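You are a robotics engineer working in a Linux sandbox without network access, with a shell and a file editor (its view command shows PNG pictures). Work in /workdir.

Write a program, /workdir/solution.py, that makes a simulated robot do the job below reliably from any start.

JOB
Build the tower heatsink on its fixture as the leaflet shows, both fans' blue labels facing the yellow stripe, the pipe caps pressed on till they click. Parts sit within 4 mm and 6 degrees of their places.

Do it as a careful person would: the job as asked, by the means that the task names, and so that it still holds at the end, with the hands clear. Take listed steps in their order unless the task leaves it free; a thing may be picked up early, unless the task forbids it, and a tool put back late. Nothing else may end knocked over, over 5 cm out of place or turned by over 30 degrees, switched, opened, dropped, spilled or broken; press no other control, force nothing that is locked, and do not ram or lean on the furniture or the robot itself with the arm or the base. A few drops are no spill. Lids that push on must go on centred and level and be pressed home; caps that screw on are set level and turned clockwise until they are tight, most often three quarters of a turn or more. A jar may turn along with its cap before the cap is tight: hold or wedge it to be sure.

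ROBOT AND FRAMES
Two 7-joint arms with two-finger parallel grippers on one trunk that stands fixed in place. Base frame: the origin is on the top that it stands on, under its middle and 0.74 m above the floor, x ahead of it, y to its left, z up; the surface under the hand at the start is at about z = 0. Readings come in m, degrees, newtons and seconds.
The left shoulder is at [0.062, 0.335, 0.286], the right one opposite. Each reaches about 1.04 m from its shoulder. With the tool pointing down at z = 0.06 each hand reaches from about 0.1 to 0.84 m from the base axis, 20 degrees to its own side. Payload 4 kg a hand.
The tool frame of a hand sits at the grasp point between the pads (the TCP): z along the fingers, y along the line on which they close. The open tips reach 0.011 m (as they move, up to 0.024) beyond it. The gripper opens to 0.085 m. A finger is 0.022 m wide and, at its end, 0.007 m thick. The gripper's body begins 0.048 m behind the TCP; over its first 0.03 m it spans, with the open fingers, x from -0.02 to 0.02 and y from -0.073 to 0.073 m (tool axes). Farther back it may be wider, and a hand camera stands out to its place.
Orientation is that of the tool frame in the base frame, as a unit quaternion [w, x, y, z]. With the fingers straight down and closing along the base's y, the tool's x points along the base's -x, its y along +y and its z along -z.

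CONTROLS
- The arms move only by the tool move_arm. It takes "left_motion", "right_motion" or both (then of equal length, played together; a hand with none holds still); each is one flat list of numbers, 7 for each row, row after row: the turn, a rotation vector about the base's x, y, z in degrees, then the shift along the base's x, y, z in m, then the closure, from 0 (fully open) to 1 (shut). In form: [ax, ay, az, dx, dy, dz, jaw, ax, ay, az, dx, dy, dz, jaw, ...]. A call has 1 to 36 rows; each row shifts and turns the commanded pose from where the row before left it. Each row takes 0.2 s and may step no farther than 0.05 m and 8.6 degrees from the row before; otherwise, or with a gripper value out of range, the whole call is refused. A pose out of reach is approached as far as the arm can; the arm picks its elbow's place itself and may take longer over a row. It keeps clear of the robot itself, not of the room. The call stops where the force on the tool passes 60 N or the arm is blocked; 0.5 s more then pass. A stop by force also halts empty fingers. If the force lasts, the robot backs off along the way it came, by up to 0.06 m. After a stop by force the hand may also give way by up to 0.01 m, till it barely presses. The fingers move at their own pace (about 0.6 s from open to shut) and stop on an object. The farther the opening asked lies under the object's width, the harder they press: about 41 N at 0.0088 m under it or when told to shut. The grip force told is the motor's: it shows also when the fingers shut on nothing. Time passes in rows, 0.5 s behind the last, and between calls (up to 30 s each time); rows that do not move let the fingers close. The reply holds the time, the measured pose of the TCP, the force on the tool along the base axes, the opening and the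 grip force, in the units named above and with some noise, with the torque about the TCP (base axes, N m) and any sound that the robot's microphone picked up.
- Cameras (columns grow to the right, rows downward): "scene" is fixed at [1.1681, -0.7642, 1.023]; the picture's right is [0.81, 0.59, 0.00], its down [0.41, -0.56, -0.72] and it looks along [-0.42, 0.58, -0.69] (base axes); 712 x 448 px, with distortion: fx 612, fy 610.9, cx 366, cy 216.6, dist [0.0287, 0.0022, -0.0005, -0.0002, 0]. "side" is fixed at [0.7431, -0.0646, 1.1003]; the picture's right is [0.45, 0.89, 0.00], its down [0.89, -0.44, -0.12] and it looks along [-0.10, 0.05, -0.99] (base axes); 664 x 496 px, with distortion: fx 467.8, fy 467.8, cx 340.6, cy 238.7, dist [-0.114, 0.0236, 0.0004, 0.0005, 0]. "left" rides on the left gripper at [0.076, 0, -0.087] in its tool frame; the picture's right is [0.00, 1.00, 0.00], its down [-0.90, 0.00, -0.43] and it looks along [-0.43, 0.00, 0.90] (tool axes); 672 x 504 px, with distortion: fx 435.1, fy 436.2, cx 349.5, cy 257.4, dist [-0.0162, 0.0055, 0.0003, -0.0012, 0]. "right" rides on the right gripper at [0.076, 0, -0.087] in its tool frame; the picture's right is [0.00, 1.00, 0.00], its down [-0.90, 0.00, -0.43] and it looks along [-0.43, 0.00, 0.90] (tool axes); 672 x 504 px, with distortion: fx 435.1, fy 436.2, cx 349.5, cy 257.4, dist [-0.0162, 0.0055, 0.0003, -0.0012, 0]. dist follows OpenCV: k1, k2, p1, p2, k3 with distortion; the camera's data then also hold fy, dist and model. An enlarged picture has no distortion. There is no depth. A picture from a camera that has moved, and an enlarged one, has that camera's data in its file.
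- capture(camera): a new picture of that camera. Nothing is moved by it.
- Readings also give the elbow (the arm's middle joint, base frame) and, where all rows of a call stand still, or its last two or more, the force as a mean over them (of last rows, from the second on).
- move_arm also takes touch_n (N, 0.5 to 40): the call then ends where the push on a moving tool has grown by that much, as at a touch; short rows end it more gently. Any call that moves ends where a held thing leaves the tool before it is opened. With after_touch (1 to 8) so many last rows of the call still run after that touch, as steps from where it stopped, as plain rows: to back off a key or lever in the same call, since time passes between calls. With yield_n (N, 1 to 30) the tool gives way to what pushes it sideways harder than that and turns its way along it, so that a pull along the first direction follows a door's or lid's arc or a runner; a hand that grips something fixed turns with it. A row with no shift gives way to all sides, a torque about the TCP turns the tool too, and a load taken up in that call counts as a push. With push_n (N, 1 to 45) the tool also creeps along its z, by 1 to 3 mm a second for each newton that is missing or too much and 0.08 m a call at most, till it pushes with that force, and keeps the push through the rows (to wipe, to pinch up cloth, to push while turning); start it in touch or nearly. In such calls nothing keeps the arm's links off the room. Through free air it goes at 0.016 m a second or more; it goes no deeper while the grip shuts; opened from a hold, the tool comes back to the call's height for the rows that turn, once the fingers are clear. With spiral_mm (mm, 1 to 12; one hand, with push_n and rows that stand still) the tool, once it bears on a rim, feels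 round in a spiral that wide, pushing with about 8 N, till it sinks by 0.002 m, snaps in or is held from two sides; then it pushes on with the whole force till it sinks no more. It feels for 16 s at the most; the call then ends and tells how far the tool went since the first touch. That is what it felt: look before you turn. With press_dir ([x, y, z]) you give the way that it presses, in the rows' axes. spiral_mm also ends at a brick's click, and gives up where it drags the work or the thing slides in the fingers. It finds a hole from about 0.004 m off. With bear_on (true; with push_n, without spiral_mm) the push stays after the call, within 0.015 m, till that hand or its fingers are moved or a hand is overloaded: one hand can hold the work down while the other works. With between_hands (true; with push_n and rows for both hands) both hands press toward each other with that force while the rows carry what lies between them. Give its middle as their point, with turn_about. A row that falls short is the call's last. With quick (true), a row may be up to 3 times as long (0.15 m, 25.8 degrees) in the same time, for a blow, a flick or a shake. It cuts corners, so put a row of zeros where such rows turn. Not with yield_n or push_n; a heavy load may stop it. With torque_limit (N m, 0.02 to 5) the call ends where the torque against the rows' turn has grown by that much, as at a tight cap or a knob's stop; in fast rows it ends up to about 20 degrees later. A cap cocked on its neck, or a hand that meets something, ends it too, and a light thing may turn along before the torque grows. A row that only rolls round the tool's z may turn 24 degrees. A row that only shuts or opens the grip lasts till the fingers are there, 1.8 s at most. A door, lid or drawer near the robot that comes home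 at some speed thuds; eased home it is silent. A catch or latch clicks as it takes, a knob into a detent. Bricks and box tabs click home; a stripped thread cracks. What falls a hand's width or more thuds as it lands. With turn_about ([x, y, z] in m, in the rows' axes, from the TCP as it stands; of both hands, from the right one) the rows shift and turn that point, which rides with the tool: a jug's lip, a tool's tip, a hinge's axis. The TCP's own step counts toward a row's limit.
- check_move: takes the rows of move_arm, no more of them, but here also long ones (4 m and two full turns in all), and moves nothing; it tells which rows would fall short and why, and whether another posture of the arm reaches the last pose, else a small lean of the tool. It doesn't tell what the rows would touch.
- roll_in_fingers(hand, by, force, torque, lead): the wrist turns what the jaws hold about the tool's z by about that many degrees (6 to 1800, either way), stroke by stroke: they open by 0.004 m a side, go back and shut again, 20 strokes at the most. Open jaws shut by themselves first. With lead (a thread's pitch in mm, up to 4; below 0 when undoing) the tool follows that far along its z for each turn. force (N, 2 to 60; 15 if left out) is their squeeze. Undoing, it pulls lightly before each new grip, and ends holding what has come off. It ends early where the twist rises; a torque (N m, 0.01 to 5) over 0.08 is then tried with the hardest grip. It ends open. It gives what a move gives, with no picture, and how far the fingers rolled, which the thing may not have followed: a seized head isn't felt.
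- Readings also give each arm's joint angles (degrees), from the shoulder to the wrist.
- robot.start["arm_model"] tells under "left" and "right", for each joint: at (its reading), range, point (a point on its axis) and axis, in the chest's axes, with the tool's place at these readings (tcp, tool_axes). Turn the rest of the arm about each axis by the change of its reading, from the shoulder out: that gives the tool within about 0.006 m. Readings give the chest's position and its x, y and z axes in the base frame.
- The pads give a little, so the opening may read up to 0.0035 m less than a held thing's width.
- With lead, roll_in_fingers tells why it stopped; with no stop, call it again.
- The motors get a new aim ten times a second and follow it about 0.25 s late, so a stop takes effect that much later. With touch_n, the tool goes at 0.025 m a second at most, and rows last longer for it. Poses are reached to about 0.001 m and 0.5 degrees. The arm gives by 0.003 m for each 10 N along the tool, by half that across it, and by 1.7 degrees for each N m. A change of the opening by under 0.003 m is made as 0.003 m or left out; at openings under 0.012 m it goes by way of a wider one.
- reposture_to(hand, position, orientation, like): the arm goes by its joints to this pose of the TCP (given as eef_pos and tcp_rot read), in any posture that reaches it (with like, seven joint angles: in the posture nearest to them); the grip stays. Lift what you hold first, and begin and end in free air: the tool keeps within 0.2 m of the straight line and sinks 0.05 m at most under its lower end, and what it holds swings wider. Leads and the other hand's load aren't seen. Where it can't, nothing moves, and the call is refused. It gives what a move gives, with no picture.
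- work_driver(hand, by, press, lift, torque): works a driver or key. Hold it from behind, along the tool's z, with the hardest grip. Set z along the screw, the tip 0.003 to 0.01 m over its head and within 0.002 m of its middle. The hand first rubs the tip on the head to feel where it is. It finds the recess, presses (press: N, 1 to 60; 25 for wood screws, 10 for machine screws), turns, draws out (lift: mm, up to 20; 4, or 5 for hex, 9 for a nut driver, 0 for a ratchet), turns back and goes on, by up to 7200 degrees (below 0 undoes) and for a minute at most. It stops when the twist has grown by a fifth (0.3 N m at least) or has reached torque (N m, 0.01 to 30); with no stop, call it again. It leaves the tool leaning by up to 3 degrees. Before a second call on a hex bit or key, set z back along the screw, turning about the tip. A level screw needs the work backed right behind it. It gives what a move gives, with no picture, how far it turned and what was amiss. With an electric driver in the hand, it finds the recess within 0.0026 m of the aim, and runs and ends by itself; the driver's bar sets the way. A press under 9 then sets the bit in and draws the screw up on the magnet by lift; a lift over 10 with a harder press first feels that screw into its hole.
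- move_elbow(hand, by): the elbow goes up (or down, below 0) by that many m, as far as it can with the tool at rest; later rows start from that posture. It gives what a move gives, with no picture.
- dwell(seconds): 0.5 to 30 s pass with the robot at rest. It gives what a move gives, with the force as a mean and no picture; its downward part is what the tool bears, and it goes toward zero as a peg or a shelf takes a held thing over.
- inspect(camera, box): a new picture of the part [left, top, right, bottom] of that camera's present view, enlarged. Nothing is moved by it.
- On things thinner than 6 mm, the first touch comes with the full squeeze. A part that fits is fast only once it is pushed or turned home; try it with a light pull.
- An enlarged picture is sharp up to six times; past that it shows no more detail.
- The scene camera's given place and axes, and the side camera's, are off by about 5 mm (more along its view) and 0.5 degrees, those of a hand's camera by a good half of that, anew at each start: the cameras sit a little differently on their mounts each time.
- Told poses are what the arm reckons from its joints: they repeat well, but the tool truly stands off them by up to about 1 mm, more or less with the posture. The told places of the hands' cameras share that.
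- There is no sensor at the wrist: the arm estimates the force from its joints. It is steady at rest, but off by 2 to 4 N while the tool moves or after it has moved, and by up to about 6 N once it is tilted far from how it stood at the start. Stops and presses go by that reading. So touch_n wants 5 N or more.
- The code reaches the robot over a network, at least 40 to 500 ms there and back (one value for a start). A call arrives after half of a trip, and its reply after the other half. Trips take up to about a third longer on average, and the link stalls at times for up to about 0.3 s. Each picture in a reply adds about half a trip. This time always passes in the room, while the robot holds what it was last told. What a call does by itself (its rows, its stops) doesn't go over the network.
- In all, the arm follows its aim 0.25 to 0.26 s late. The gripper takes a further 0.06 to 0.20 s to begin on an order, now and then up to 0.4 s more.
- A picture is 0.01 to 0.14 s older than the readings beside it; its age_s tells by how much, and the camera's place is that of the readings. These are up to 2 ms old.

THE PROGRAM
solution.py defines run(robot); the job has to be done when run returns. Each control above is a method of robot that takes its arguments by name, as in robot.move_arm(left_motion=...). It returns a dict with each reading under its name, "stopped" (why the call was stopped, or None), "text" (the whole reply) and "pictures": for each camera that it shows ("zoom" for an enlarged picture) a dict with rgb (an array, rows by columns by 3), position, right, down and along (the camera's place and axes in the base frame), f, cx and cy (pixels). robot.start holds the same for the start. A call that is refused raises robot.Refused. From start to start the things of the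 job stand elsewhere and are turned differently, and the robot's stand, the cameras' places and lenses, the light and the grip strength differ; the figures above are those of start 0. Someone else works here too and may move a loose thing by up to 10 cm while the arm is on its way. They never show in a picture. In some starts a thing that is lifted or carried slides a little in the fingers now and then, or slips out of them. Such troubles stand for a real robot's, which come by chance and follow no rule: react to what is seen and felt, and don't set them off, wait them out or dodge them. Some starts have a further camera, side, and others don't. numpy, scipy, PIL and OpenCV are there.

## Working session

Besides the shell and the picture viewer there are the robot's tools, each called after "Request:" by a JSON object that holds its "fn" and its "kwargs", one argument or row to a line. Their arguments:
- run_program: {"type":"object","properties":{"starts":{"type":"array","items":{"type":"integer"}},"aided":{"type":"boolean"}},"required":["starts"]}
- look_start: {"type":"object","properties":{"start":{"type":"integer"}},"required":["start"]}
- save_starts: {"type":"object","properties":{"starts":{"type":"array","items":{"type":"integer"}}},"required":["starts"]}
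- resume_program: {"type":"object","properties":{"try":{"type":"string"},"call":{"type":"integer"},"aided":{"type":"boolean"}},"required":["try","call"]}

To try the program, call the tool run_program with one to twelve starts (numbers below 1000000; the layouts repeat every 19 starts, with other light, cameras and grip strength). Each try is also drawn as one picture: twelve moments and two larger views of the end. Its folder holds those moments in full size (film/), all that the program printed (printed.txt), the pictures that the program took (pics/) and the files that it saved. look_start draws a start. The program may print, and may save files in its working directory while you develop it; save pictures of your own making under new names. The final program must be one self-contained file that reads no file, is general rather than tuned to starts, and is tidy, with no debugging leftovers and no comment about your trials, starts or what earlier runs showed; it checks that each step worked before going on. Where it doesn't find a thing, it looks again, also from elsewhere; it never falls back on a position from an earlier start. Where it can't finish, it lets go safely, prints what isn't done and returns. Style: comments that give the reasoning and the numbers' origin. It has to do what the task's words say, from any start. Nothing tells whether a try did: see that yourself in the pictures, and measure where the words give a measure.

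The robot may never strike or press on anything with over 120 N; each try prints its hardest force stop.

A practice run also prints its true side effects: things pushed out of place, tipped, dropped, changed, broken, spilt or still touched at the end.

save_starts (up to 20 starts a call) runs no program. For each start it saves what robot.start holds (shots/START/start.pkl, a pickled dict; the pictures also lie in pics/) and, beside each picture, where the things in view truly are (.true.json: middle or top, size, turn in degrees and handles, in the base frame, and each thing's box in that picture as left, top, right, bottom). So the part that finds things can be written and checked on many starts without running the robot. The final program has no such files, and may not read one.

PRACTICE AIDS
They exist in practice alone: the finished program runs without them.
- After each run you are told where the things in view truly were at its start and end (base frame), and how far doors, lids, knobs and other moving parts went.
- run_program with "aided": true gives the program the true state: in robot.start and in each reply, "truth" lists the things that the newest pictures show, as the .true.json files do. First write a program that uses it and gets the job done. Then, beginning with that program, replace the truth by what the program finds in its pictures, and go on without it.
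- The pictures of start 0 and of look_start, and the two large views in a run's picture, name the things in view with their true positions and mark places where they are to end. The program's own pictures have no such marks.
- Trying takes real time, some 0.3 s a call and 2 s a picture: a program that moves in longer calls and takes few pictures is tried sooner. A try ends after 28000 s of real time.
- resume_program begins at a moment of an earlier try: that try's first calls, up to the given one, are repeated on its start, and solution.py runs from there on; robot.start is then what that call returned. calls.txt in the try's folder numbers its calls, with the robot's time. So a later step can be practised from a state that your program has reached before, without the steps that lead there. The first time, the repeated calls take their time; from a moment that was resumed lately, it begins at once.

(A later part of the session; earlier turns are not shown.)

```bash
cd /workdir; python3 -c "
import json,pickle,os
import numpy as np
from PIL import Image
for s in range(19):
    d=pickle.load(open(f'shots/{s}/start.pkl','rb'))
    t=json.load(open(f'shots/{s}/pics/000_scene.true.json'))
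    print('==',s,d['left_eef_pos'],d['right_eef_pos'],d['chest position'],list(d['pictures']), d['pictures']['left']['f'],d['pictures']['left']['rgb'].shape, d['arm_model']['left']['point'][1])
    print('  ',' | '.join(f\"{x['name']} {x['centre']} {x['yaw']}\" for x in t['things']))
    print('  ',set((x['name'],tuple(x['size'])) for x in t['things']))
ims=[Image.open(f'shots/{s}/pics/000_scene.png').resize((560,352)) for s in range(19)]
for k in range(2):
    M=Image.new('RGB',(560*3,352*3))
    for i,im in enumerate(ims[k*9:k*9+9]): M.paste(im,(560*(i%3),352*(i//3)))
    M.save(f'/tmp/m{k}.png')
"
```

```text
== 0 [0.3633, 0.0974, 0.3459] [0.4777, -0.2579, 0.3282] [-0.0, -0.0, 0.2858] ['scene', 'right', 'left', 'side'] 435.1 (504, 672, 3) [0.0623, 0.3349, 0.0]
   base block [0.635, -0.195, 0.018] 90.0 | spring bracket [0.56, -0.195, 0.021] 90.0 | fan cradle [0.445, -0.19, 0.021] 90.0 | tower fan [0.634, 0.378, 0.046] 91.0 | tower fan [0.549, 0.377, 0.046] 91.0 | fin pack [0.648, 0.219, 0.013] 91.0 | fin pack [0.574, 0.217, 0.013] 91.0 | fin pack [0.5, 0.216, 0.013] 91.0 | fin pack [0.426, 0.215, 0.013] 91.0 | fin pack [0.449, 0.375, 0.013] 91.0 | top cover [0.46, -0.35, 0.015] 90.0 | short heat pipe [0.57, -0.41, 0.082] 90.0 | short heat pipe [0.57, -0.37, 0.082] 90.0 | short heat pipe [0.57, -0.33, 0.082] 90.0 | short heat pipe [0.57, -0.29, 0.082] 90.0 | pipe cap [0.635, -0.41, 0.017] 90.0
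   {('short heat pipe', (0.008, 0.008, 0.152)), ('spring bracket', (0.128, 0.038, 0.014)), ('fin pack', (0.104, 0.044, 0.014)), ('base block', (0.084, 0.038, 0.024)), ('pipe cap', (0.016, 0.016, 0.021)), ('tower fan', (0.08, 0.025, 0.08)), ('fan cradle', (0.104, 0.104, 0.03)), ('top cover', (0.104, 0.104, 0.018))}
== 1 [0.5375, 0.0792, 0.3184] [0.5089, -0.4305, 0.2521] [0.0, 0.0002, 0.2858] ['scene', 'right', 'left', 'side'] 435.1 (504, 672, 3) [0.0615, 0.3352, 0.0]
   base block [0.585, -0.245, 0.018] 90.0 | spring bracket [0.51, -0.245, 0.021] 90.0 | fan cradle [0.395, -0.24, 0.021] 90.0 | tower fan [0.585, 0.333, 0.046] 92.0 | tower fan [0.501, 0.329, 0.046] 92.0 | fin pack [0.603, 0.173, 0.013] 92.0 | fin pack [0.529, 0.17, 0.013] 92.0 | fin pack [0.455, 0.167, 0.013] 92.0 | fin pack [0.381, 0.164, 0.013] 92.0 | fin pack [0.401, 0.325, 0.013] 92.0 | top cover [0.41, -0.4, 0.015] 90.0 | short heat pipe [0.52, -0.46, 0.082] 90.0 | short heat pipe [0.52, -0.42, 0.082] 90.0 | short heat pipe [0.52, -0.38, 0.082] 90.0 | short heat pipe [0.52, -0.34, 0.082] 90.0 | pipe cap [0.585, -0.46, 0.017] 90.0
   {('short heat pipe', (0.008, 0.008, 0.152)), ('spring bracket', (0.128, 0.038, 0.014)), ('fin pack', (0.104, 0.044, 0.014)), ('base block', (0.084, 0.038, 0.024)), ('pipe cap', (0.016, 0.016, 0.021)), ('tower fan', (0.08, 0.025, 0.08)), ('fan cradle', (0.104, 0.104, 0.03)), ('top cover', (0.104, 0.104, 0.018))}
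== 2 [0.5396, 0.0646, 0.2986] [0.5273, -0.4304, 0.3078] [0.0001, 0.0001, 0.2858] ['scene', 'right', 'left', 'side'] 435.1 (504, 672, 3) [0.0615, 0.3352, 0.0]
   base block [0.585, -0.245, 0.018] 90.0 | spring bracket [0.51, -0.245, 0.021] 90.0 | fan cradle [0.395, -0.24, 0.021] 90.0 | tower fan [0.57, 0.3, 0.046] 90.0 | tower fan [0.485, 0.3, 0.046] 90.0 | fin pack [0.581, 0.14, 0.013] 90.0 | fin pack [0.507, 0.14, 0.013] 90.0 | fin pack [0.433, 0.14, 0.013] 90.0 | fin pack [0.359, 0.14, 0.013] 90.0 | fin pack [0.385, 0.3, 0.013] 90.0 | top cover [0.41, -0.4, 0.015] 90.0 | short heat pipe [0.52, -0.46, 0.082] 90.0 | short heat pipe [0.52, -0.42, 0.082] 90.0 | short heat pipe [0.52, -0.38, 0.082] 90.0 | short heat pipe [0.52, -0.34, 0.082] 90.0 | pipe cap [0.585, -0.46, 0.017] 90.0
   {('short heat pipe', (0.008, 0.008, 0.152)), ('spring bracket', (0.128, 0.038, 0.014)), ('fin pack', (0.104, 0.044, 0.014)), ('base block', (0.084, 0.038, 0.024)), ('pipe cap', (0.016, 0.016, 0.021)), ('tower fan', (0.08, 0.025, 0.08)), ('fan cradle', (0.104, 0.104, 0.03)), ('top cover', (0.104, 0.104, 0.018))}
== 3 [0.4487, 0.1005, 0.2431] [0.5159, -0.3574, 0.2502] [0.0001, -0.0, 0.2857] ['scene', 'right', 'left', 'side'] 435.1 (504, 672, 3) [0.061, 0.3353, 0.0]
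   base block [0.635, -0.195, 0.018] 90.0 | spring bracket [0.56, -0.195, 0.021] 90.0 | fan cradle [0.445, -0.19, 0.021] 90.0 | tower fan [0.62, 0.35, 0.046] 90.0 | tower fan [0.535, 0.35, 0.046] 90.0 | fin pack [0.631, 0.19, 0.013] 90.0 | fin pack [0.557, 0.19, 0.013] 90.0 | fin pack [0.483, 0.19, 0.013] 90.0 | fin pack [0.409, 0.19, 0.013] 90.0 | fin pack [0.435, 0.35, 0.013] 90.0 | top cover [0.46, -0.35, 0.015] 90.0 | short heat pipe [0.57, -0.41, 0.082] 90.0 | short heat pipe [0.57, -0.37, 0.082] 90.0 | short heat pipe [0.57, -0.33, 0.082] 90.0 | short heat pipe [0.57, -0.29, 0.082] 90.0 | pipe cap [0.635, -0.41, 0.017] 90.0
   {('short heat pipe', (0.008, 0.008, 0.152)), ('spring bracket', (0.128, 0.038, 0.014)), ('fin pack', (0.104, 0.044, 0.014)), ('base block', (0.084, 0.038, 0.024)), ('pipe cap', (0.016, 0.016, 0.021)), ('tower fan', (0.08, 0.025, 0.08)), ('fan cradle', (0.104, 0.104, 0.03)), ('top cover', (0.104, 0.104, 0.018))}
== 4 [0.4389, 0.1377, 0.2438] [0.4882, -0.2393, 0.3164] [0.0, -0.0001, 0.2857] ['scene', 'right', 'left', 'side'] 435.1 (504, 672, 3) [0.0599, 0.3354, 0.0]
   base block [0.635, -0.195, 0.018] 90.0 | spring bracket [0.56, -0.195, 0.021] 90.0 | fan cradle [0.445, -0.19, 0.021] 90.0 | tower fan [0.623, 0.372, 0.046] 88.0 | tower fan [0.538, 0.374, 0.046] 88.0 | fin pack [0.63, 0.212, 0.013] 88.0 | fin pack [0.556, 0.214, 0.013] 88.0 | fin pack [0.482, 0.216, 0.013] 88.0 | fin pack [0.408, 0.218, 0.013] 88.0 | fin pack [0.438, 0.377, 0.013] 88.0 | top cover [0.46, -0.35, 0.015] 90.0 | short heat pipe [0.57, -0.41, 0.082] 90.0 | short heat pipe [0.57, -0.37, 0.082] 90.0 | short heat pipe [0.57, -0.33, 0.082] 90.0 | short heat pipe [0.57, -0.29, 0.082] 90.0 | pipe cap [0.635, -0.41, 0.017] 90.0
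   {('short heat pipe', (0.008, 0.008, 0.152)), ('spring bracket', (0.128, 0.038, 0.014)), ('fin pack', (0.104, 0.044, 0.014)), ('base block', (0.084, 0.038, 0.024)), ('pipe cap', (0.016, 0.016, 0.021)), ('tower fan', (0.08, 0.025, 0.08)), ('fan cradle', (0.104, 0.104, 0.03)), ('top cover', (0.104, 0.104, 0.018))}
== 5 [0.4463, 0.1091, 0.2645] [0.4119, -0.3543, 0.2709] [-0.0, 0.0001, 0.286] ['scene', 'right', 'left', 'side'] 435.1 (504, 672, 3) [0.0607, 0.3353, 0.0]
   base block [0.585, -0.245, 0.018] 90.0 | spring bracket [0.51, -0.245, 0.021] 90.0 | fan cradle [0.395, -0.24, 0.021] 90.0 | tower fan [0.571, 0.314, 0.046] 90.0 | tower fan [0.486, 0.314, 0.046] 90.0 | fin pack [0.583, 0.154, 0.013] 90.0 | fin pack [0.509, 0.154, 0.013] 90.0 | fin pack [0.435, 0.154, 0.013] 90.0 | fin pack [0.361, 0.154, 0.013] 90.0 | fin pack [0.386, 0.314, 0.013] 90.0 | top cover [0.41, -0.4, 0.015] 90.0 | short heat pipe [0.52, -0.46, 0.082] 90.0 | short heat pipe [0.52, -0.42, 0.082] 90.0 | short heat pipe [0.52, -0.38, 0.082] 90.0 | short heat pipe [0.52, -0.34, 0.082] 90.0 | pipe cap [0.585, -0.46, 0.017] 90.0
   {('short heat pipe', (0.008, 0.008, 0.152)), ('spring bracket', (0.128, 0.038, 0.014)), ('fin pack', (0.104, 0.044, 0.014)), ('base block', (0.084, 0.038, 0.024)), ('pipe cap', (0.016, 0.016, 0.021)), ('tower fan', (0.08, 0.025, 0.08)), ('fan cradle', (0.104, 0.104, 0.03)), ('top cover', (0.104, 0.104, 0.018))}
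== 6 [0.4523, 0.0813, 0.291] [0.3725, -0.2687, 0.3279] [0.0001, -0.0, 0.2859] ['scene', 'right', 'left', 'side'] 435.1 (504, 672, 3) [0.0614, 0.3352, 0.0]
   base block [0.585, -0.195, 0.018] 90.0 | spring bracket [0.51, -0.195, 0.021] 90.0 | fan cradle [0.395, -0.19, 0.021] 90.0 | tower fan [0.57, 0.35, 0.046] 90.0 | tower fan [0.485, 0.35, 0.046] 90.0 | fin pack [0.581, 0.19, 0.013] 90.0 | fin pack [0.507, 0.19, 0.013] 90.0 | fin pack [0.433, 0.19, 0.013] 90.0 | fin pack [0.359, 0.19, 0.013] 90.0 | fin pack [0.385, 0.35, 0.013] 90.0 | top cover [0.41, -0.35, 0.015] 90.0 | short heat pipe [0.52, -0.41, 0.082] 90.0 | short heat pipe [0.52, -0.37, 0.082] 90.0 | short heat pipe [0.52, -0.33, 0.082] 90.0 | short heat pipe [0.52, -0.29, 0.082] 90.0 | pipe cap [0.585, -0.41, 0.017] 90.0
   {('short heat pipe', (0.008, 0.008, 0.152)), ('spring bracket', (0.128, 0.038, 0.014)), ('fin pack', (0.104, 0.044, 0.014)), ('base block', (0.084, 0.038, 0.024)), ('pipe cap', (0.016, 0.016, 0.021)), ('tower fan', (0.08, 0.025, 0.08)), ('fan cradle', (0.104, 0.104, 0.03)), ('top cover', (0.104, 0.104, 0.018))}
== 7 [0.3691, 0.0744, 0.3403] [0.4887, -0.2385, 0.3007] [0.0, 0.0001, 0.2855] ['scene', 'right', 'left', 'side'] 435.1 (504, 672, 3) [0.0621, 0.335, 0.0]
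   base block [0.635, -0.195, 0.018] 90.0 | spring bracket [0.56, -0.195, 0.021] 90.0 | fan cradle [0.445, -0.19, 0.021] 90.0 | tower fan [0.62, 0.362, 0.046] 89.0 | tower fan [0.535, 0.363, 0.046] 89.0 | fin pack [0.629, 0.202, 0.013] 89.0 | fin pack [0.555, 0.203, 0.013] 89.0 | fin pack [0.481, 0.204, 0.013] 89.0 | fin pack [0.407, 0.205, 0.013] 89.0 | fin pack [0.435, 0.365, 0.013] 89.0 | top cover [0.46, -0.35, 0.015] 90.0 | short heat pipe [0.57, -0.41, 0.082] 90.0 | short heat pipe [0.57, -0.37, 0.082] 90.0 | short heat pipe [0.57, -0.33, 0.082] 90.0 | short heat pipe [0.57, -0.29, 0.082] 90.0 | pipe cap [0.635, -0.41, 0.017] 90.0
   {('short heat pipe', (0.008, 0.008, 0.152)), ('spring bracket', (0.128, 0.038, 0.014)), ('fin pack', (0.104, 0.044, 0.014)), ('base block', (0.084, 0.038, 0.024)), ('pipe cap', (0.016, 0.016, 0.021)), ('tower fan', (0.08, 0.025, 0.08)), ('fan cradle', (0.104, 0.104, 0.03)), ('top cover', (0.104, 0.104, 0.018))}
== 8 [0.4511, 0.0914, 0.2907] [0.4699, -0.2739, 0.2476] [-0.0001, -0.0001, 0.2859] ['scene', 'right', 'left', 'side'] 435.1 (504, 672, 3) [0.0611, 0.3353, 0.0]
   base block [0.585, -0.245, 0.018] 90.0 | spring bracket [0.51, -0.245, 0.021] 90.0 | fan cradle [0.395, -0.24, 0.021] 90.0 | tower fan [0.57, 0.31, 0.046] 90.0 | tower fan [0.485, 0.31, 0.046] 90.0 | fin pack [0.581, 0.15, 0.013] 90.0 | fin pack [0.507, 0.15, 0.013] 90.0 | fin pack [0.433, 0.15, 0.013] 90.0 | fin pack [0.359, 0.149, 0.013] 90.0 | fin pack [0.385, 0.31, 0.013] 90.0 | top cover [0.41, -0.4, 0.015] 90.0 | short heat pipe [0.52, -0.46, 0.082] 90.0 | short heat pipe [0.52, -0.42, 0.082] 90.0 | short heat pipe [0.52, -0.38, 0.082] 90.0 | short heat pipe [0.52, -0.34, 0.082] 90.0 | pipe cap [0.585, -0.46, 0.017] 90.0
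   {('short heat pipe', (0.008, 0.008, 0.152)), ('spring bracket', (0.128, 0.038, 0.014)), ('fin pack', (0.104, 0.044, 0.014)), ('base block', (0.084, 0.038, 0.024)), ('pipe cap', (0.016, 0.016, 0.021)), ('tower fan', (0.08, 0.025, 0.08)), ('fan cradle', (0.104, 0.104, 0.03)), ('top cover', (0.104, 0.104, 0.018))}
== 9 [0.5174, 0.1671, 0.2536] [0.375, -0.266, 0.3447] [-0.0, -0.0001, 0.2858] ['scene', 'right', 'left', 'side'] 435.1 (504, 672, 3) [0.0595, 0.3354, 0.0]
   base block [0.585, -0.195, 0.018] 90.0 | spring bracket [0.51, -0.195, 0.021] 90.0 | fan cradle [0.395, -0.19, 0.021] 90.0 | tower fan [0.57, 0.35, 0.046] 90.0 | tower fan [0.485, 0.35, 0.046] 90.0 | fin pack [0.581, 0.19, 0.013] 90.0 | fin pack [0.507, 0.19, 0.013] 90.0 | fin pack [0.433, 0.19, 0.013] 90.0 | fin pack [0.359, 0.19, 0.013] 90.0 | fin pack [0.385, 0.35, 0.013] 90.0 | top cover [0.41, -0.35, 0.015] 90.0 | short heat pipe [0.52, -0.41, 0.082] 90.0 | short heat pipe [0.52, -0.37, 0.082] 90.0 | short heat pipe [0.52, -0.33, 0.082] 90.0 | short heat pipe [0.52, -0.29, 0.082] 90.0 | pipe cap [0.585, -0.41, 0.017] 90.0
   {('short heat pipe', (0.008, 0.008, 0.152)), ('spring bracket', (0.128, 0.038, 0.014)), ('fin pack', (0.104, 0.044, 0.014)), ('base block', (0.084, 0.038, 0.024)), ('pipe cap', (0.016, 0.016, 0.021)), ('tower fan', (0.08, 0.025, 0.08)), ('fan cradle', (0.104, 0.104, 0.03)), ('top cover', (0.104, 0.104, 0.018))}
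== 10 [0.4443, 0.1186, 0.2969] [0.4652, -0.2806, 0.3157] [0.0001, -0.0001, 0.2857] ['scene', 'right', 'left', 'side'] 435.1 (504, 672, 3) [0.0606, 0.3353, 0.0]
   base block [0.585, -0.195, 0.018] 90.0 | spring bracket [0.51, -0.195, 0.021] 90.0 | fan cradle [0.395, -0.19, 0.021] 90.0 | tower fan [0.57, 0.35, 0.046] 90.0 | tower fan [0.485, 0.35, 0.046] 90.0 | fin pack [0.581, 0.19, 0.013] 90.0 | fin pack [0.507, 0.19, 0.013] 90.0 | fin pack [0.433, 0.19, 0.013] 90.0 | fin pack [0.359, 0.19, 0.013] 90.0 | fin pack [0.385, 0.35, 0.013] 90.0 | top cover [0.41, -0.35, 0.015] 90.0 | short heat pipe [0.52, -0.41, 0.082] 90.0 | short heat pipe [0.52, -0.37, 0.082] 90.0 | short heat pipe [0.52, -0.33, 0.082] 90.0 | short heat pipe [0.52, -0.29, 0.082] 90.0 | pipe cap [0.585, -0.41, 0.017] 90.0
   {('short heat pipe', (0.008, 0.008, 0.152)), ('spring bracket', (0.128, 0.038, 0.014)), ('fin pack', (0.104, 0.044, 0.014)), ('base block', (0.084, 0.038, 0.024)), ('pipe cap', (0.016, 0.016, 0.021)), ('tower fan', (0.08, 0.025, 0.08)), ('fan cradle', (0.104, 0.104, 0.03)), ('top cover', (0.104, 0.104, 0.018))}
== 11 [0.363, 0.0996, 0.3413] [0.5098, -0.3651, 0.275] [-0.0001, -0.0001, 0.2857] ['scene', 'right', 'left', 'side'] 435.1 (504, 672, 3) [0.062, 0.335, 0.0]
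   base block [0.585, -0.195, 0.018] 90.0 | spring bracket [0.51, -0.195, 0.021] 90.0 | fan cradle [0.395, -0.19, 0.021] 90.0 | tower fan [0.57, 0.35, 0.046] 90.0 | tower fan [0.485, 0.35, 0.046] 90.0 | fin pack [0.581, 0.19, 0.013] 90.0 | fin pack [0.507, 0.19, 0.013] 90.0 | fin pack [0.433, 0.19, 0.013] 90.0 | fin pack [0.359, 0.19, 0.013] 90.0 | fin pack [0.385, 0.35, 0.013] 90.0 | top cover [0.41, -0.35, 0.015] 90.0 | short heat pipe [0.52, -0.41, 0.082] 90.0 | short heat pipe [0.52, -0.37, 0.082] 90.0 | short heat pipe [0.52, -0.33, 0.082] 90.0 | short heat pipe [0.52, -0.29, 0.082] 90.0 | pipe cap [0.585, -0.41, 0.017] 90.0
   {('short heat pipe', (0.008, 0.008, 0.152)), ('spring bracket', (0.128, 0.038, 0.014)), ('fin pack', (0.104, 0.044, 0.014)), ('base block', (0.084, 0.038, 0.024)), ('pipe cap', (0.016, 0.016, 0.021)), ('tower fan', (0.08, 0.025, 0.08)), ('fan cradle', (0.104, 0.104, 0.03)), ('top cover', (0.104, 0.104, 0.018))}
== 12 [0.4505, 0.0914, 0.2524] [0.4832, -0.25, 0.328] [0.0001, -0.0, 0.2858] ['scene', 'right', 'left', 'side'] 435.1 (504, 672, 3) [0.0611, 0.3353, 0.0]
   base block [0.635, -0.195, 0.018] 90.0 | spring bracket [0.56, -0.195, 0.021] 90.0 | fan cradle [0.445, -0.19, 0.021] 90.0 | tower fan [0.62, 0.35, 0.046] 90.0 | tower fan [0.535, 0.35, 0.046] 90.0 | fin pack [0.631, 0.19, 0.013] 90.0 | fin pack [0.557, 0.19, 0.013] 90.0 | fin pack [0.483, 0.19, 0.013] 90.0 | fin pack [0.409, 0.19, 0.013] 90.0 | fin pack [0.435, 0.35, 0.013] 90.0 | top cover [0.46, -0.35, 0.015] 90.0 | short heat pipe [0.57, -0.41, 0.082] 90.0 | short heat pipe [0.57, -0.37, 0.082] 90.0 | short heat pipe [0.57, -0.33, 0.082] 90.0 | short heat pipe [0.57, -0.29, 0.082] 90.0 | pipe cap [0.635, -0.41, 0.017] 90.0
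   {('short heat pipe', (0.008, 0.008, 0.152)), ('spring bracket', (0.128, 0.038, 0.014)), ('fin pack', (0.104, 0.044, 0.014)), ('base block', (0.084, 0.038, 0.024)), ('pipe cap', (0.016, 0.016, 0.021)), ('tower fan', (0.08, 0.025, 0.08)), ('fan cradle', (0.104, 0.104, 0.03)), ('top cover', (0.104, 0.104, 0.018))}
== 13 [0.5388, 0.0684, 0.301] [0.4387, -0.3205, 0.2576] [0.0001, -0.0001, 0.2857] ['scene', 'right', 'left', 'side'] 435.1 (504, 672, 3) [0.0615, 0.3352, 0.0]
   base block [0.585, -0.245, 0.018] 90.0 | spring bracket [0.51, -0.245, 0.021] 90.0 | fan cradle [0.395, -0.24, 0.021] 90.0 | tower fan [0.57, 0.3, 0.046] 90.0 | tower fan [0.485, 0.3, 0.046] 90.0 | fin pack [0.581, 0.14, 0.013] 90.0 | fin pack [0.507, 0.14, 0.013] 90.0 | fin pack [0.433, 0.14, 0.013] 90.0 | fin pack [0.359, 0.14, 0.013] 90.0 | fin pack [0.385, 0.3, 0.013] 90.0 | top cover [0.41, -0.4, 0.015] 90.0 | short heat pipe [0.52, -0.46, 0.082] 90.0 | short heat pipe [0.52, -0.42, 0.082] 90.0 | short heat pipe [0.52, -0.38, 0.082] 90.0 | short heat pipe [0.52, -0.34, 0.082] 90.0 | pipe cap [0.585, -0.46, 0.017] 90.0
   {('short heat pipe', (0.008, 0.008, 0.152)), ('spring bracket', (0.128, 0.038, 0.014)), ('fin pack', (0.104, 0.044, 0.014)), ('base block', (0.084, 0.038, 0.024)), ('pipe cap', (0.016, 0.016, 0.021)), ('tower fan', (0.08, 0.025, 0.08)), ('fan cradle', (0.104, 0.104, 0.03)), ('top cover', (0.104, 0.104, 0.018))}
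== 14 [0.4438, 0.1208, 0.3238] [0.4052, -0.2175, 0.2821] [-0.0, 0.0001, 0.2857] ['scene', 'right', 'left', 'side'] 435.1 (504, 672, 3) [0.0607, 0.3353, 0.0]
   base block [0.585, -0.195, 0.018] 90.0 | spring bracket [0.51, -0.195, 0.021] 90.0 | fan cradle [0.395, -0.19, 0.021] 90.0 | tower fan [0.57, 0.35, 0.046] 90.0 | tower fan [0.485, 0.35, 0.046] 90.0 | fin pack [0.581, 0.19, 0.013] 90.0 | fin pack [0.507, 0.19, 0.013] 90.0 | fin pack [0.433, 0.19, 0.013] 90.0 | fin pack [0.359, 0.19, 0.013] 90.0 | fin pack [0.385, 0.35, 0.013] 90.0 | top cover [0.41, -0.35, 0.015] 90.0 | short heat pipe [0.52, -0.41, 0.082] 90.0 | short heat pipe [0.52, -0.37, 0.082] 90.0 | short heat pipe [0.52, -0.33, 0.082] 90.0 | short heat pipe [0.52, -0.29, 0.082] 90.0 | pipe cap [0.585, -0.41, 0.017] 90.0
   {('short heat pipe', (0.008, 0.008, 0.152)), ('spring bracket', (0.128, 0.038, 0.014)), ('fin pack', (0.104, 0.044, 0.014)), ('base block', (0.084, 0.038, 0.024)), ('pipe cap', (0.016, 0.016, 0.021)), ('tower fan', (0.08, 0.025, 0.08)), ('fan cradle', (0.104, 0.104, 0.03)), ('top cover', (0.104, 0.104, 0.018))}
== 15 [0.4567, 0.0551, 0.2533] [0.4153, -0.3517, 0.2994] [-0.0001, -0.0001, 0.2858] ['scene', 'right', 'left', 'side'] 435.1 (504, 672, 3) [0.0621, 0.335, 0.0]
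   base block [0.585, -0.245, 0.018] 90.0 | spring bracket [0.51, -0.245, 0.021] 90.0 | fan cradle [0.395, -0.24, 0.021] 90.0 | tower fan [0.568, 0.317, 0.046] 91.0 | tower fan [0.483, 0.315, 0.046] 91.0 | fin pack [0.583, 0.157, 0.013] 91.0 | fin pack [0.509, 0.155, 0.013] 91.0 | fin pack [0.435, 0.154, 0.013] 91.0 | fin pack [0.362, 0.152, 0.013] 91.0 | fin pack [0.383, 0.312, 0.013] 91.0 | top cover [0.41, -0.4, 0.015] 90.0 | short heat pipe [0.52, -0.46, 0.082] 90.0 | short heat pipe [0.52, -0.42, 0.082] 90.0 | short heat pipe [0.52, -0.38, 0.082] 90.0 | short heat pipe [0.52, -0.34, 0.082] 90.0 | pipe cap [0.585, -0.46, 0.017] 90.0
   {('short heat pipe', (0.008, 0.008, 0.152)), ('spring bracket', (0.128, 0.038, 0.014)), ('fin pack', (0.104, 0.044, 0.014)), ('base block', (0.084, 0.038, 0.024)), ('pipe cap', (0.016, 0.016, 0.021)), ('tower fan', (0.08, 0.025, 0.08)), ('fan cradle', (0.104, 0.104, 0.03)), ('top cover', (0.104, 0.104, 0.018))}
== 16 [0.4572, 0.0498, 0.2669] [0.5368, -0.3873, 0.2522] [0.0001, -0.0, 0.2859] ['scene', 'right', 'left', 'side'] 435.1 (504, 672, 3) [0.0623, 0.3349, 0.0]
   base block [0.585, -0.245, 0.018] 90.0 | spring bracket [0.51, -0.245, 0.021] 90.0 | fan cradle [0.395, -0.24, 0.021] 90.0 | tower fan [0.57, 0.3, 0.046] 90.0 | tower fan [0.485, 0.3, 0.046] 90.0 | fin pack [0.581, 0.14, 0.013] 90.0 | fin pack [0.507, 0.14, 0.013] 90.0 | fin pack [0.433, 0.14, 0.013] 90.0 | fin pack [0.359, 0.14, 0.013] 90.0 | fin pack [0.385, 0.3, 0.013] 90.0 | top cover [0.41, -0.4, 0.015] 90.0 | short heat pipe [0.52, -0.46, 0.082] 90.0 | short heat pipe [0.52, -0.42, 0.082] 90.0 | short heat pipe [0.52, -0.38, 0.082] 90.0 | short heat pipe [0.52, -0.34, 0.082] 90.0 | pipe cap [0.585, -0.46, 0.017] 90.0
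   {('short heat pipe', (0.008, 0.008, 0.152)), ('spring bracket', (0.128, 0.038, 0.014)), ('fin pack', (0.104, 0.044, 0.014)), ('base block', (0.084, 0.038, 0.024)), ('pipe cap', (0.016, 0.016, 0.021)), ('tower fan', (0.08, 0.025, 0.08)), ('fan cradle', (0.104, 0.104, 0.03)), ('top cover', (0.104, 0.104, 0.018))}
== 17 [0.4373, 0.1395, 0.2967] [0.4175, -0.1926, 0.3454] [-0.0001, 0.0, 0.2858] ['scene', 'right', 'left', 'side'] 435.1 (504, 672, 3) [0.0596, 0.3354, 0.0]
   base block [0.585, -0.195, 0.018] 90.0 | spring bracket [0.51, -0.195, 0.021] 90.0 | fan cradle [0.395, -0.19, 0.021] 90.0 | tower fan [0.567, 0.366, 0.046] 91.0 | tower fan [0.482, 0.365, 0.046] 91.0 | fin pack [0.581, 0.207, 0.013] 91.0 | fin pack [0.507, 0.205, 0.013] 91.0 | fin pack [0.433, 0.204, 0.013] 91.0 | fin pack [0.359, 0.203, 0.013] 91.0 | fin pack [0.382, 0.363, 0.013] 91.0 | top cover [0.41, -0.35, 0.015] 90.0 | short heat pipe [0.52, -0.41, 0.082] 90.0 | short heat pipe [0.52, -0.37, 0.082] 90.0 | short heat pipe [0.52, -0.33, 0.082] 90.0 | short heat pipe [0.52, -0.29, 0.082] 90.0 | pipe cap [0.585, -0.41, 0.017] 90.0
   {('short heat pipe', (0.008, 0.008, 0.152)), ('spring bracket', (0.128, 0.038, 0.014)), ('fin pack', (0.104, 0.044, 0.014)), ('base block', (0.084, 0.038, 0.024)), ('pipe cap', (0.016, 0.016, 0.021)), ('tower fan', (0.08, 0.025, 0.08)), ('fan cradle', (0.104, 0.104, 0.03)), ('top cover', (0.104, 0.104, 0.018))}
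== 18 [0.5404, 0.0556, 0.294] [0.4473, -0.3821, 0.3056] [-0.0, -0.0, 0.2857] ['scene', 'right', 'left', 'side'] 435.1 (504, 672, 3) [0.0617, 0.3351, 0.0]
   base block [0.585, -0.245, 0.018] 90.0 | spring bracket [0.51, -0.245, 0.021] 90.0 | fan cradle [0.395, -0.24, 0.021] 90.0 | tower fan [0.57, 0.3, 0.046] 90.0 | tower fan [0.485, 0.3, 0.046] 90.0 | fin pack [0.581, 0.14, 0.013] 90.0 | fin pack [0.507, 0.14, 0.013] 90.0 | fin pack [0.433, 0.14, 0.013] 90.0 | fin pack [0.359, 0.14, 0.013] 90.0 | fin pack [0.385, 0.3, 0.013] 90.0 | top cover [0.41, -0.4, 0.015] 90.0 | short heat pipe [0.52, -0.46, 0.082] 90.0 | short heat pipe [0.52, -0.42, 0.082] 90.0 | short heat pipe [0.52, -0.38, 0.082] 90.0 | short heat pipe [0.52, -0.34, 0.082] 90.0 | pipe cap [0.585, -0.46, 0.017] 90.0
   {('short heat pipe', (0.008, 0.008, 0.152)), ('spring bracket', (0.128, 0.038, 0.014)), ('fin pack', (0.104, 0.044, 0.014)), ('base block', (0.084, 0.038, 0.024)), ('pipe cap', (0.016, 0.016, 0.021)), ('tower fan', (0.08, 0.025, 0.08)), ('fan cradle', (0.104, 0.104, 0.03)), ('top cover', (0.104, 0.104, 0.018))}
```

View /tmp/m0.png

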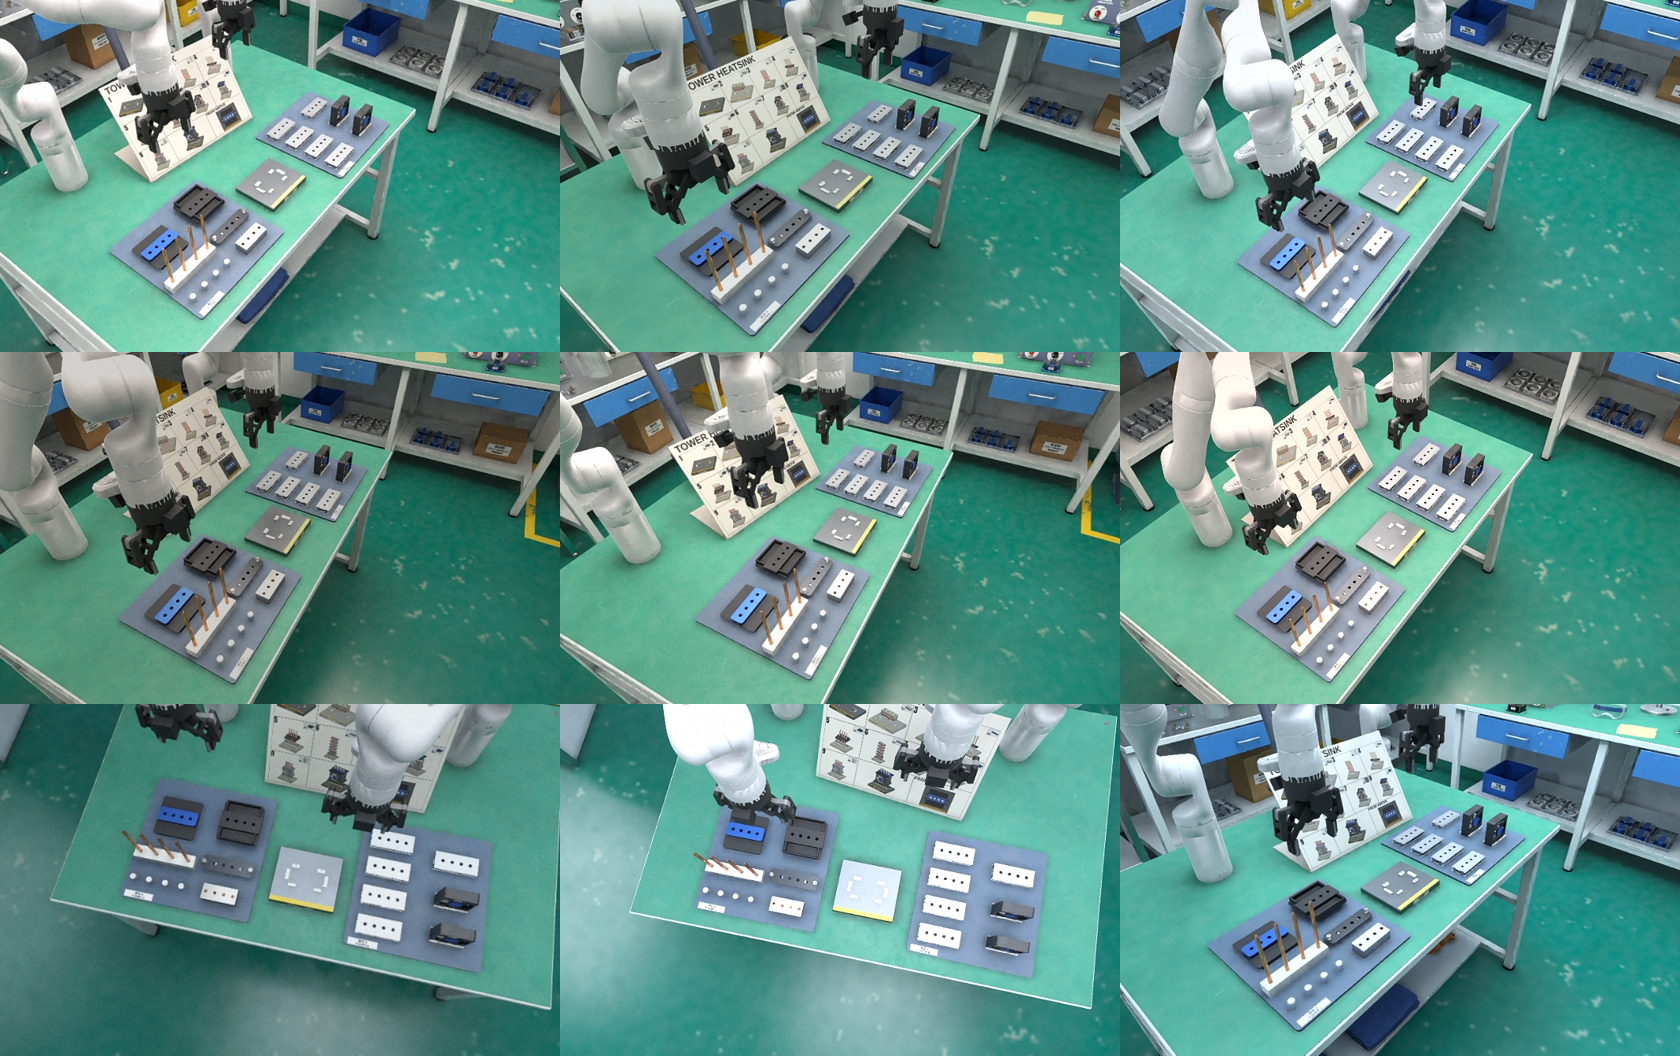

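View /tmp/m1.png

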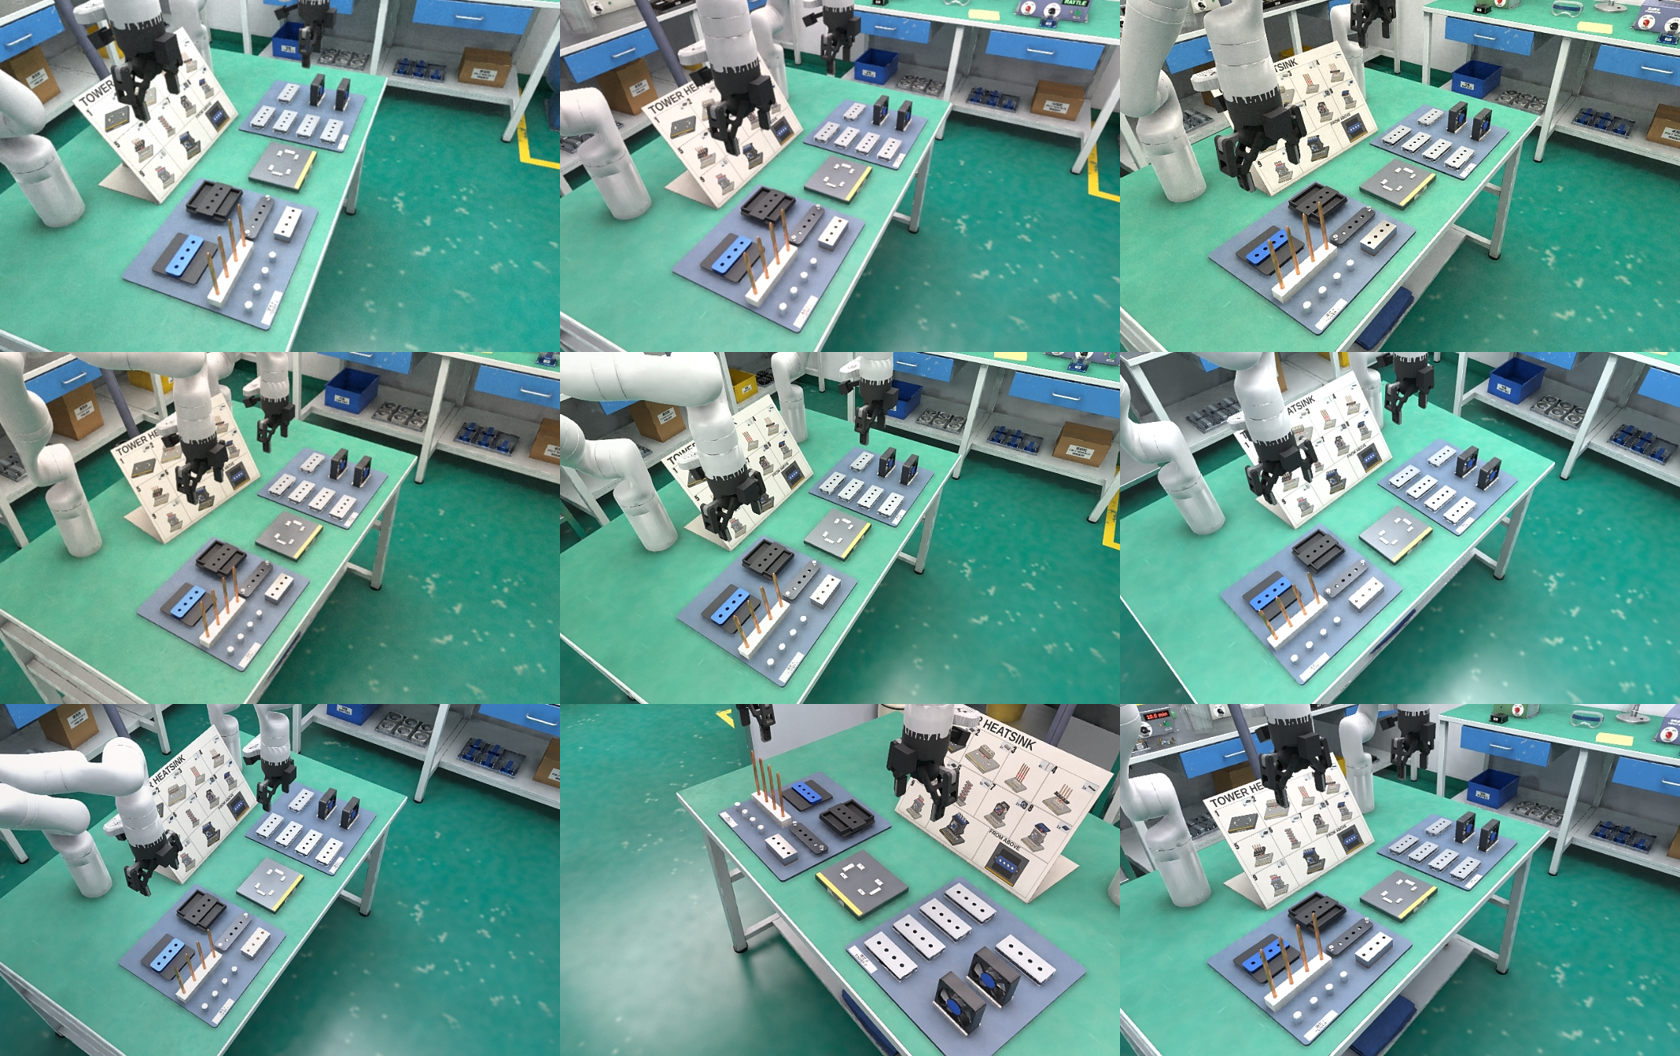

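```bash
cd /workdir; cat > lib0.py <<'EOF'
import numpy as np
from scipy.spatial.transform import Rotation as Rot
from PIL import Image
DOWN = Rot.from_quat([0,1,0,0])
def qrot(q): return Rot.from_quat([q[1],q[2],q[3],q[0]])
class R:
    def __init__(s, robot):
        s.r=robot; s.last=robot.start
        s.jaw={'left':0.,'right':0.}
    def pos(s,h): return np.array(s.last[h+'_eef_pos'])
    def rot(s,h): return qrot(s.last[h+'_tcp_rot'])
    def go(s,h,p,rot=None,jaw=None,step=0.04,**kw):
        if jaw is not None: s.jaw[h]=jaw
        d=np.array(p)-s.pos(h)
        rv=np.zeros(3) if rot is None else (rot*s.rot(h).inv()).as_rotvec(degrees=True)
        n=int(max(1,np.ceil(np.linalg.norm(d)/step),np.ceil(np.linalg.norm(rv)/8)))
        rows=[*(rv/n),*(d/n),s.jaw[h]]*n
        s.last=s.r.move_arm(**{h+'_motion':[float(x) for x in rows]},**kw)
        return s.last
def save(p,name): Image.fromarray(np.asarray(p['rgb']).astype(np.uint8)).save(name)
def yaw(a): return Rot.from_euler('z',a,degrees=True)*DOWN
EOF
cp lib0.py solution.py; cat >> solution.py <<'EOF'
def run(robot):
    r=R(robot)
    o=r.go('left',[0.45,0.45,0.35]); print(o['text']); print(o.keys(), list(o['pictures']))
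    r.go('right',[0.45,-0.45,0.35])
    o=robot.capture(camera='scene'); save(o['pictures']['scene'],'a_scene.png'); print(o['text'])
    o=robot.capture(camera='side'); save(o['pictures']['side'],'a_side.png')
    p=o['pictures']['side']
    def proj(p,X):
        d=np.array(X)-p['position']; z=d@p['along']
        return np.array([p['cx']+p['f']*(d@p['right'])/z,p['cy']+p['f']*(d@p['down'])/z])
    p=robot.start['pictures']['scene']
    for i,(X,w) in enumerate([([0.25,0,0.12],150),([0.25,-0.1,0.17],60),([0.25,0.1,0.17],60),([0.3,-0.1,0.07],60),([0.3,0.1,0.07],60)]):
        c=proj(p,X)
        box=[int(max(0,c[0]-w)),int(max(0,c[1]-w*.75)),int(c[0]+w),int(c[1]+w*.75)]
        o=robot.inspect(camera='scene',box=box); z=o['pictures']['zoom']; save(z,f'z{i}.png')
        print(box,{k:(v if k!='rgb' else v.shape) for k,v in z.items()})
    print(o['text'])
EOF
```

```text
(no output)
```

Request:
{"fn": "run_program", "kwargs": {
  "starts": [16]
}}

```text
start 16: the program ran to its end; ended at 12 s after 9 calls; force stops 0; side effects: none; picture: runs/002_start16/film.png
truly, at the start (base frame, m): base block middle [0.585, -0.245, 0.018], turned 90.0 degrees; spring bracket middle [0.51, -0.245, 0.021], turned 90.0 degrees; fan cradle middle [0.395, -0.24, 0.021], turned 90.0 degrees; tower fan middle [0.57, 0.3, 0.046], turned 90.0 degrees; tower fan middle [0.485, 0.3, 0.046], turned 90.0 degrees; fin pack middle [0.581, 0.14, 0.013], turned 90.0 degrees; fin pack middle [0.507, 0.14, 0.013], turned 90.0 degrees; fin pack middle [0.433, 0.14, 0.013], turned 90.0 degrees; fin pack middle [0.359, 0.14, 0.013], turned 90.0 degrees; fin pack middle [0.385, 0.3, 0.013], turned 90.0 degrees; top cover middle [0.41, -0.4, 0.015], turned 90.0 degrees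; short heat pipe middle [0.52, -0.46, 0.082], turned 90.0 degrees; short heat pipe middle [0.52, -0.42, 0.082], turned 90.0 degrees; short heat pipe middle [0.52, -0.38, 0.082], turned 90.0 degrees; short heat pipe middle [0.52, -0.34, 0.082], turned 90.0 degrees; pipe cap middle [0.585, -0.46, 0.017], turned 90.0 degrees
truly, at the end (base frame, m): base block middle [0.585, -0.245, 0.018], turned 90.0 degrees; spring bracket middle [0.51, -0.245, 0.021], turned 90.0 degrees; fan cradle middle [0.395, -0.24, 0.021], turned 90.0 degrees; tower fan middle [0.57, 0.3, 0.046], turned 90.0 degrees; tower fan middle [0.485, 0.3, 0.046], turned 90.0 degrees; fin pack middle [0.581, 0.14, 0.013], turned 90.0 degrees; fin pack middle [0.507, 0.14, 0.013], turned 90.0 degrees; fin pack middle [0.433, 0.14, 0.013], turned 90.0 degrees; fin pack middle [0.359, 0.14, 0.013], turned 90.0 degrees; fin pack middle [0.385, 0.3, 0.013], turned 90.0 degrees; top cover middle [0.41, -0.4, 0.015], turned 90.0 degrees; short heat pipe middle [0.52, -0.46, 0.082], turned 90.0 degrees; short heat pipe middle [0.52, -0.42, 0.082], turned 90.0 degrees; short heat pipe middle [0.52, -0.38, 0.082], turned 90.0 degrees; short heat pipe middle [0.52, -0.34, 0.082], turned 90.0 degrees; pipe cap middle [0.585, -0.46, 0.017], turned 90.0 degrees
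0.21, 0.0, -0.1]
left_gripper_width: 0.0851
left_finger_force: 0.0
left_joint angles: [-59.9, 24.5, -65.6, 82.1, 22.2, 87.4, 175.3]
left_elbow: [0.1368, 0.481, 0.6711]
right_eef_pos: [0.5367, -0.3874, 0.2523]
right_tcp_rot: [0.001, -0.001, 1.0, 0.0]
right_force: [1.2, 0.3, -0.1]
right_moment: [-0.13, 0.03, 0.06]
right_gripper_width: 0.0851
right_finger_force: 0.0
right_joint angles: [26.3, 32.8, 55.5, 84.8, -27.4, 76.7, -148.7]
right_elbow: [0.2719, -0.2339, 0.6371]
left joints allow a turn about the tool's z of: [30.0, -360.0]
chest position: [0.0001, -0.0, 0.2859]
chest axes: [[1.0, 0.0, 0.0], [0.0, 1.0, 0.0], [0.0, 0.0, 1.0]]
dict_keys(['stopped', 'text', 'time', 'left_eef_pos', 'left_tcp_rot', 'left_force', 'left_moment', 'left_gripper_width', 'left_finger_force', 'left_joint angles', 'left_elbow', 'right_eef_pos', 'right_tcp_rot', 'right_force', 'right_moment', 'right_gripper_width', 'right_finger_force', 'right_joint angles', 'right_elbow', "left joints allow a turn about the tool's z of", 'chest position', 'chest axes', 'pictures']) []
taken
[362, 31, 662, 256] {'position': array([0.9748, 0.5236, 0.7681]), 'right': array([-0.7938,  0.6081,  0.    ]), 'down': array([ 0.4218,  0.5506, -0.7204]), 'along': array([-0.4381, -0.5719, -0.6936]), 'f': 1215.0, 'cx': 66.2, 'cy': 370.1, 'age_s': 0.104, 'rgb': (449, 712, 3)}
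[415, 49, 535, 139] {'position': array([0.9748, 0.5236, 0.7681]), 'right': array([-0.7938,  0.6081,  0.    ]), 'down': array([ 0.4218,  0.5506, -0.7204]), 'along': array([-0.4381, -0.5719, -0.6936]), 'f': 3036.8, 'cx': -186.8, 'cy': 835.9, 'age_s': 0.105, 'rgb': (449, 712, 3)}
[504, 104, 624, 194] {'position': array([0.9748, 0.5236, 0.7681]), 'right': array([-0.7938,  0.6081,  0.    ]), 'down': array([ 0.4218,  0.5506, -0.7204]), 'along': array([-0.4381, -0.5719, -0.6936]), 'f': 3034.0, 'cx': -627.7, 'cy': 561.2, 'age_s': 0.106, 'rgb': (449, 712, 3)}
[389, 104, 509, 194] {'position': array([0.9748, 0.5236, 0.7681]), 'right': array([-0.7938,  0.6081,  0.    ]), 'down': array([ 0.4218,  0.5506, -0.7204]), 'along': array([-0.4381, -0.5719, -0.6936]), 'f': 3031.2, 'cx': -57.3, 'cy': 561.5, 'age_s': 0.07, 'rgb': (449, 712, 3)}
[471, 162, 591, 252] {'position': array([0.9748, 0.5236, 0.7681]), 'right': array([-0.7938,  0.6081,  0.    ]), 'down': array([ 0.4218,  0.5506, -0.7204]), 'along': array([-0.4381, -0.5719, -0.6936]), 'f': 3034.0, 'cx': -464.7, 'cy': 272.3, 'age_s': 0.111, 'rgb': (449, 712, 3)}
4.99 times; it has an f, cx and cy of its own
```

```bash
cd /workdir; ls -R runs | head -60; cat runs/002_start16/calls.txt; cat runs/002_start16/printed.txt | head -20; cd runs/002_start16; python3 -c "
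from PIL import Image
M=Image.new('RGB',(712*2,449*2))
for i in range(4): M.paste(Image.open(f'z{i+1}.png'),(712*(i%2),449*(i//2)))
M.save('/tmp/m.png')"
```

```text
runs:
002_start16

runs/002_start16:
a_scene.png
a_side.png
calls.txt
film
film.png
pics
printed.txt
solution.py
z0.png
z1.png
z2.png
z3.png
z4.png

runs/002_start16/film:
00_0s.png
01_0s.png
02_6s.png
03_6s.png
04_6s.png
05_6s.png
06_6s.png
07_6s.png
08_6s.png
09_6s.png
10_12s.png
11_12s.png

runs/002_start16/pics:
000_left.json
000_left.png
000_right.json
000_right.png
000_scene.json
000_scene.png
000_side.json
000_side.png
004_scene.json
004_scene.png
005_side.json
005_side.png
006_zoom.json
006_zoom.png
007_zoom.json
007_zoom.png
008_zoom.json
008_zoom.png
009_zoom.json
009_zoom.png
010_zoom.json
010_zoom.png
1 4.0 s move_arm
2 5.8 s move_arm
3 6.2 s capture
4 7.0 s capture
5 7.8 s inspect
6 8.7 s inspect
7 9.4 s inspect
8 10.3 s inspect
9 11.1 s inspect
time: 4.0
left_eef_pos: [0.4496, 0.4496, 0.3498]
left_tcp_rot: [0.0, -0.001, 1.0, 0.0]
left_force: [0.9, 0.5, 0.7]
left_moment: [-0.21, 0.0, -0.1]
left_gripper_width: 0.0851
left_finger_force: 0.0
left_joint angles: [-59.9, 24.5, -65.6, 82.1, 22.2, 87.4, 175.3]
left_elbow: [0.1368, 0.481, 0.6711]
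right_eef_pos: [0.5367, -0.3874, 0.2523]
right_tcp_rot: [0.001, -0.001, 1.0, 0.0]
right_force: [1.2, 0.3, -0.1]
right_moment: [-0.13, 0.03, 0.06]
right_gripper_width: 0.0851
right_finger_force: 0.0
right_joint angles: [26.3, 32.8, 55.5, 84.8, -27.4, 76.7, -148.7]
right_elbow: [0.2719, -0.2339, 0.6371]
left joints allow a turn about the tool's z of: [30.0, -360.0]
chest position: [0.0001, -0.0, 0.2859]
chest axes: [[1.0, 0.0, 0.0], [0.0, 1.0, 0.0], [0.0, 0.0, 1.0]]
```

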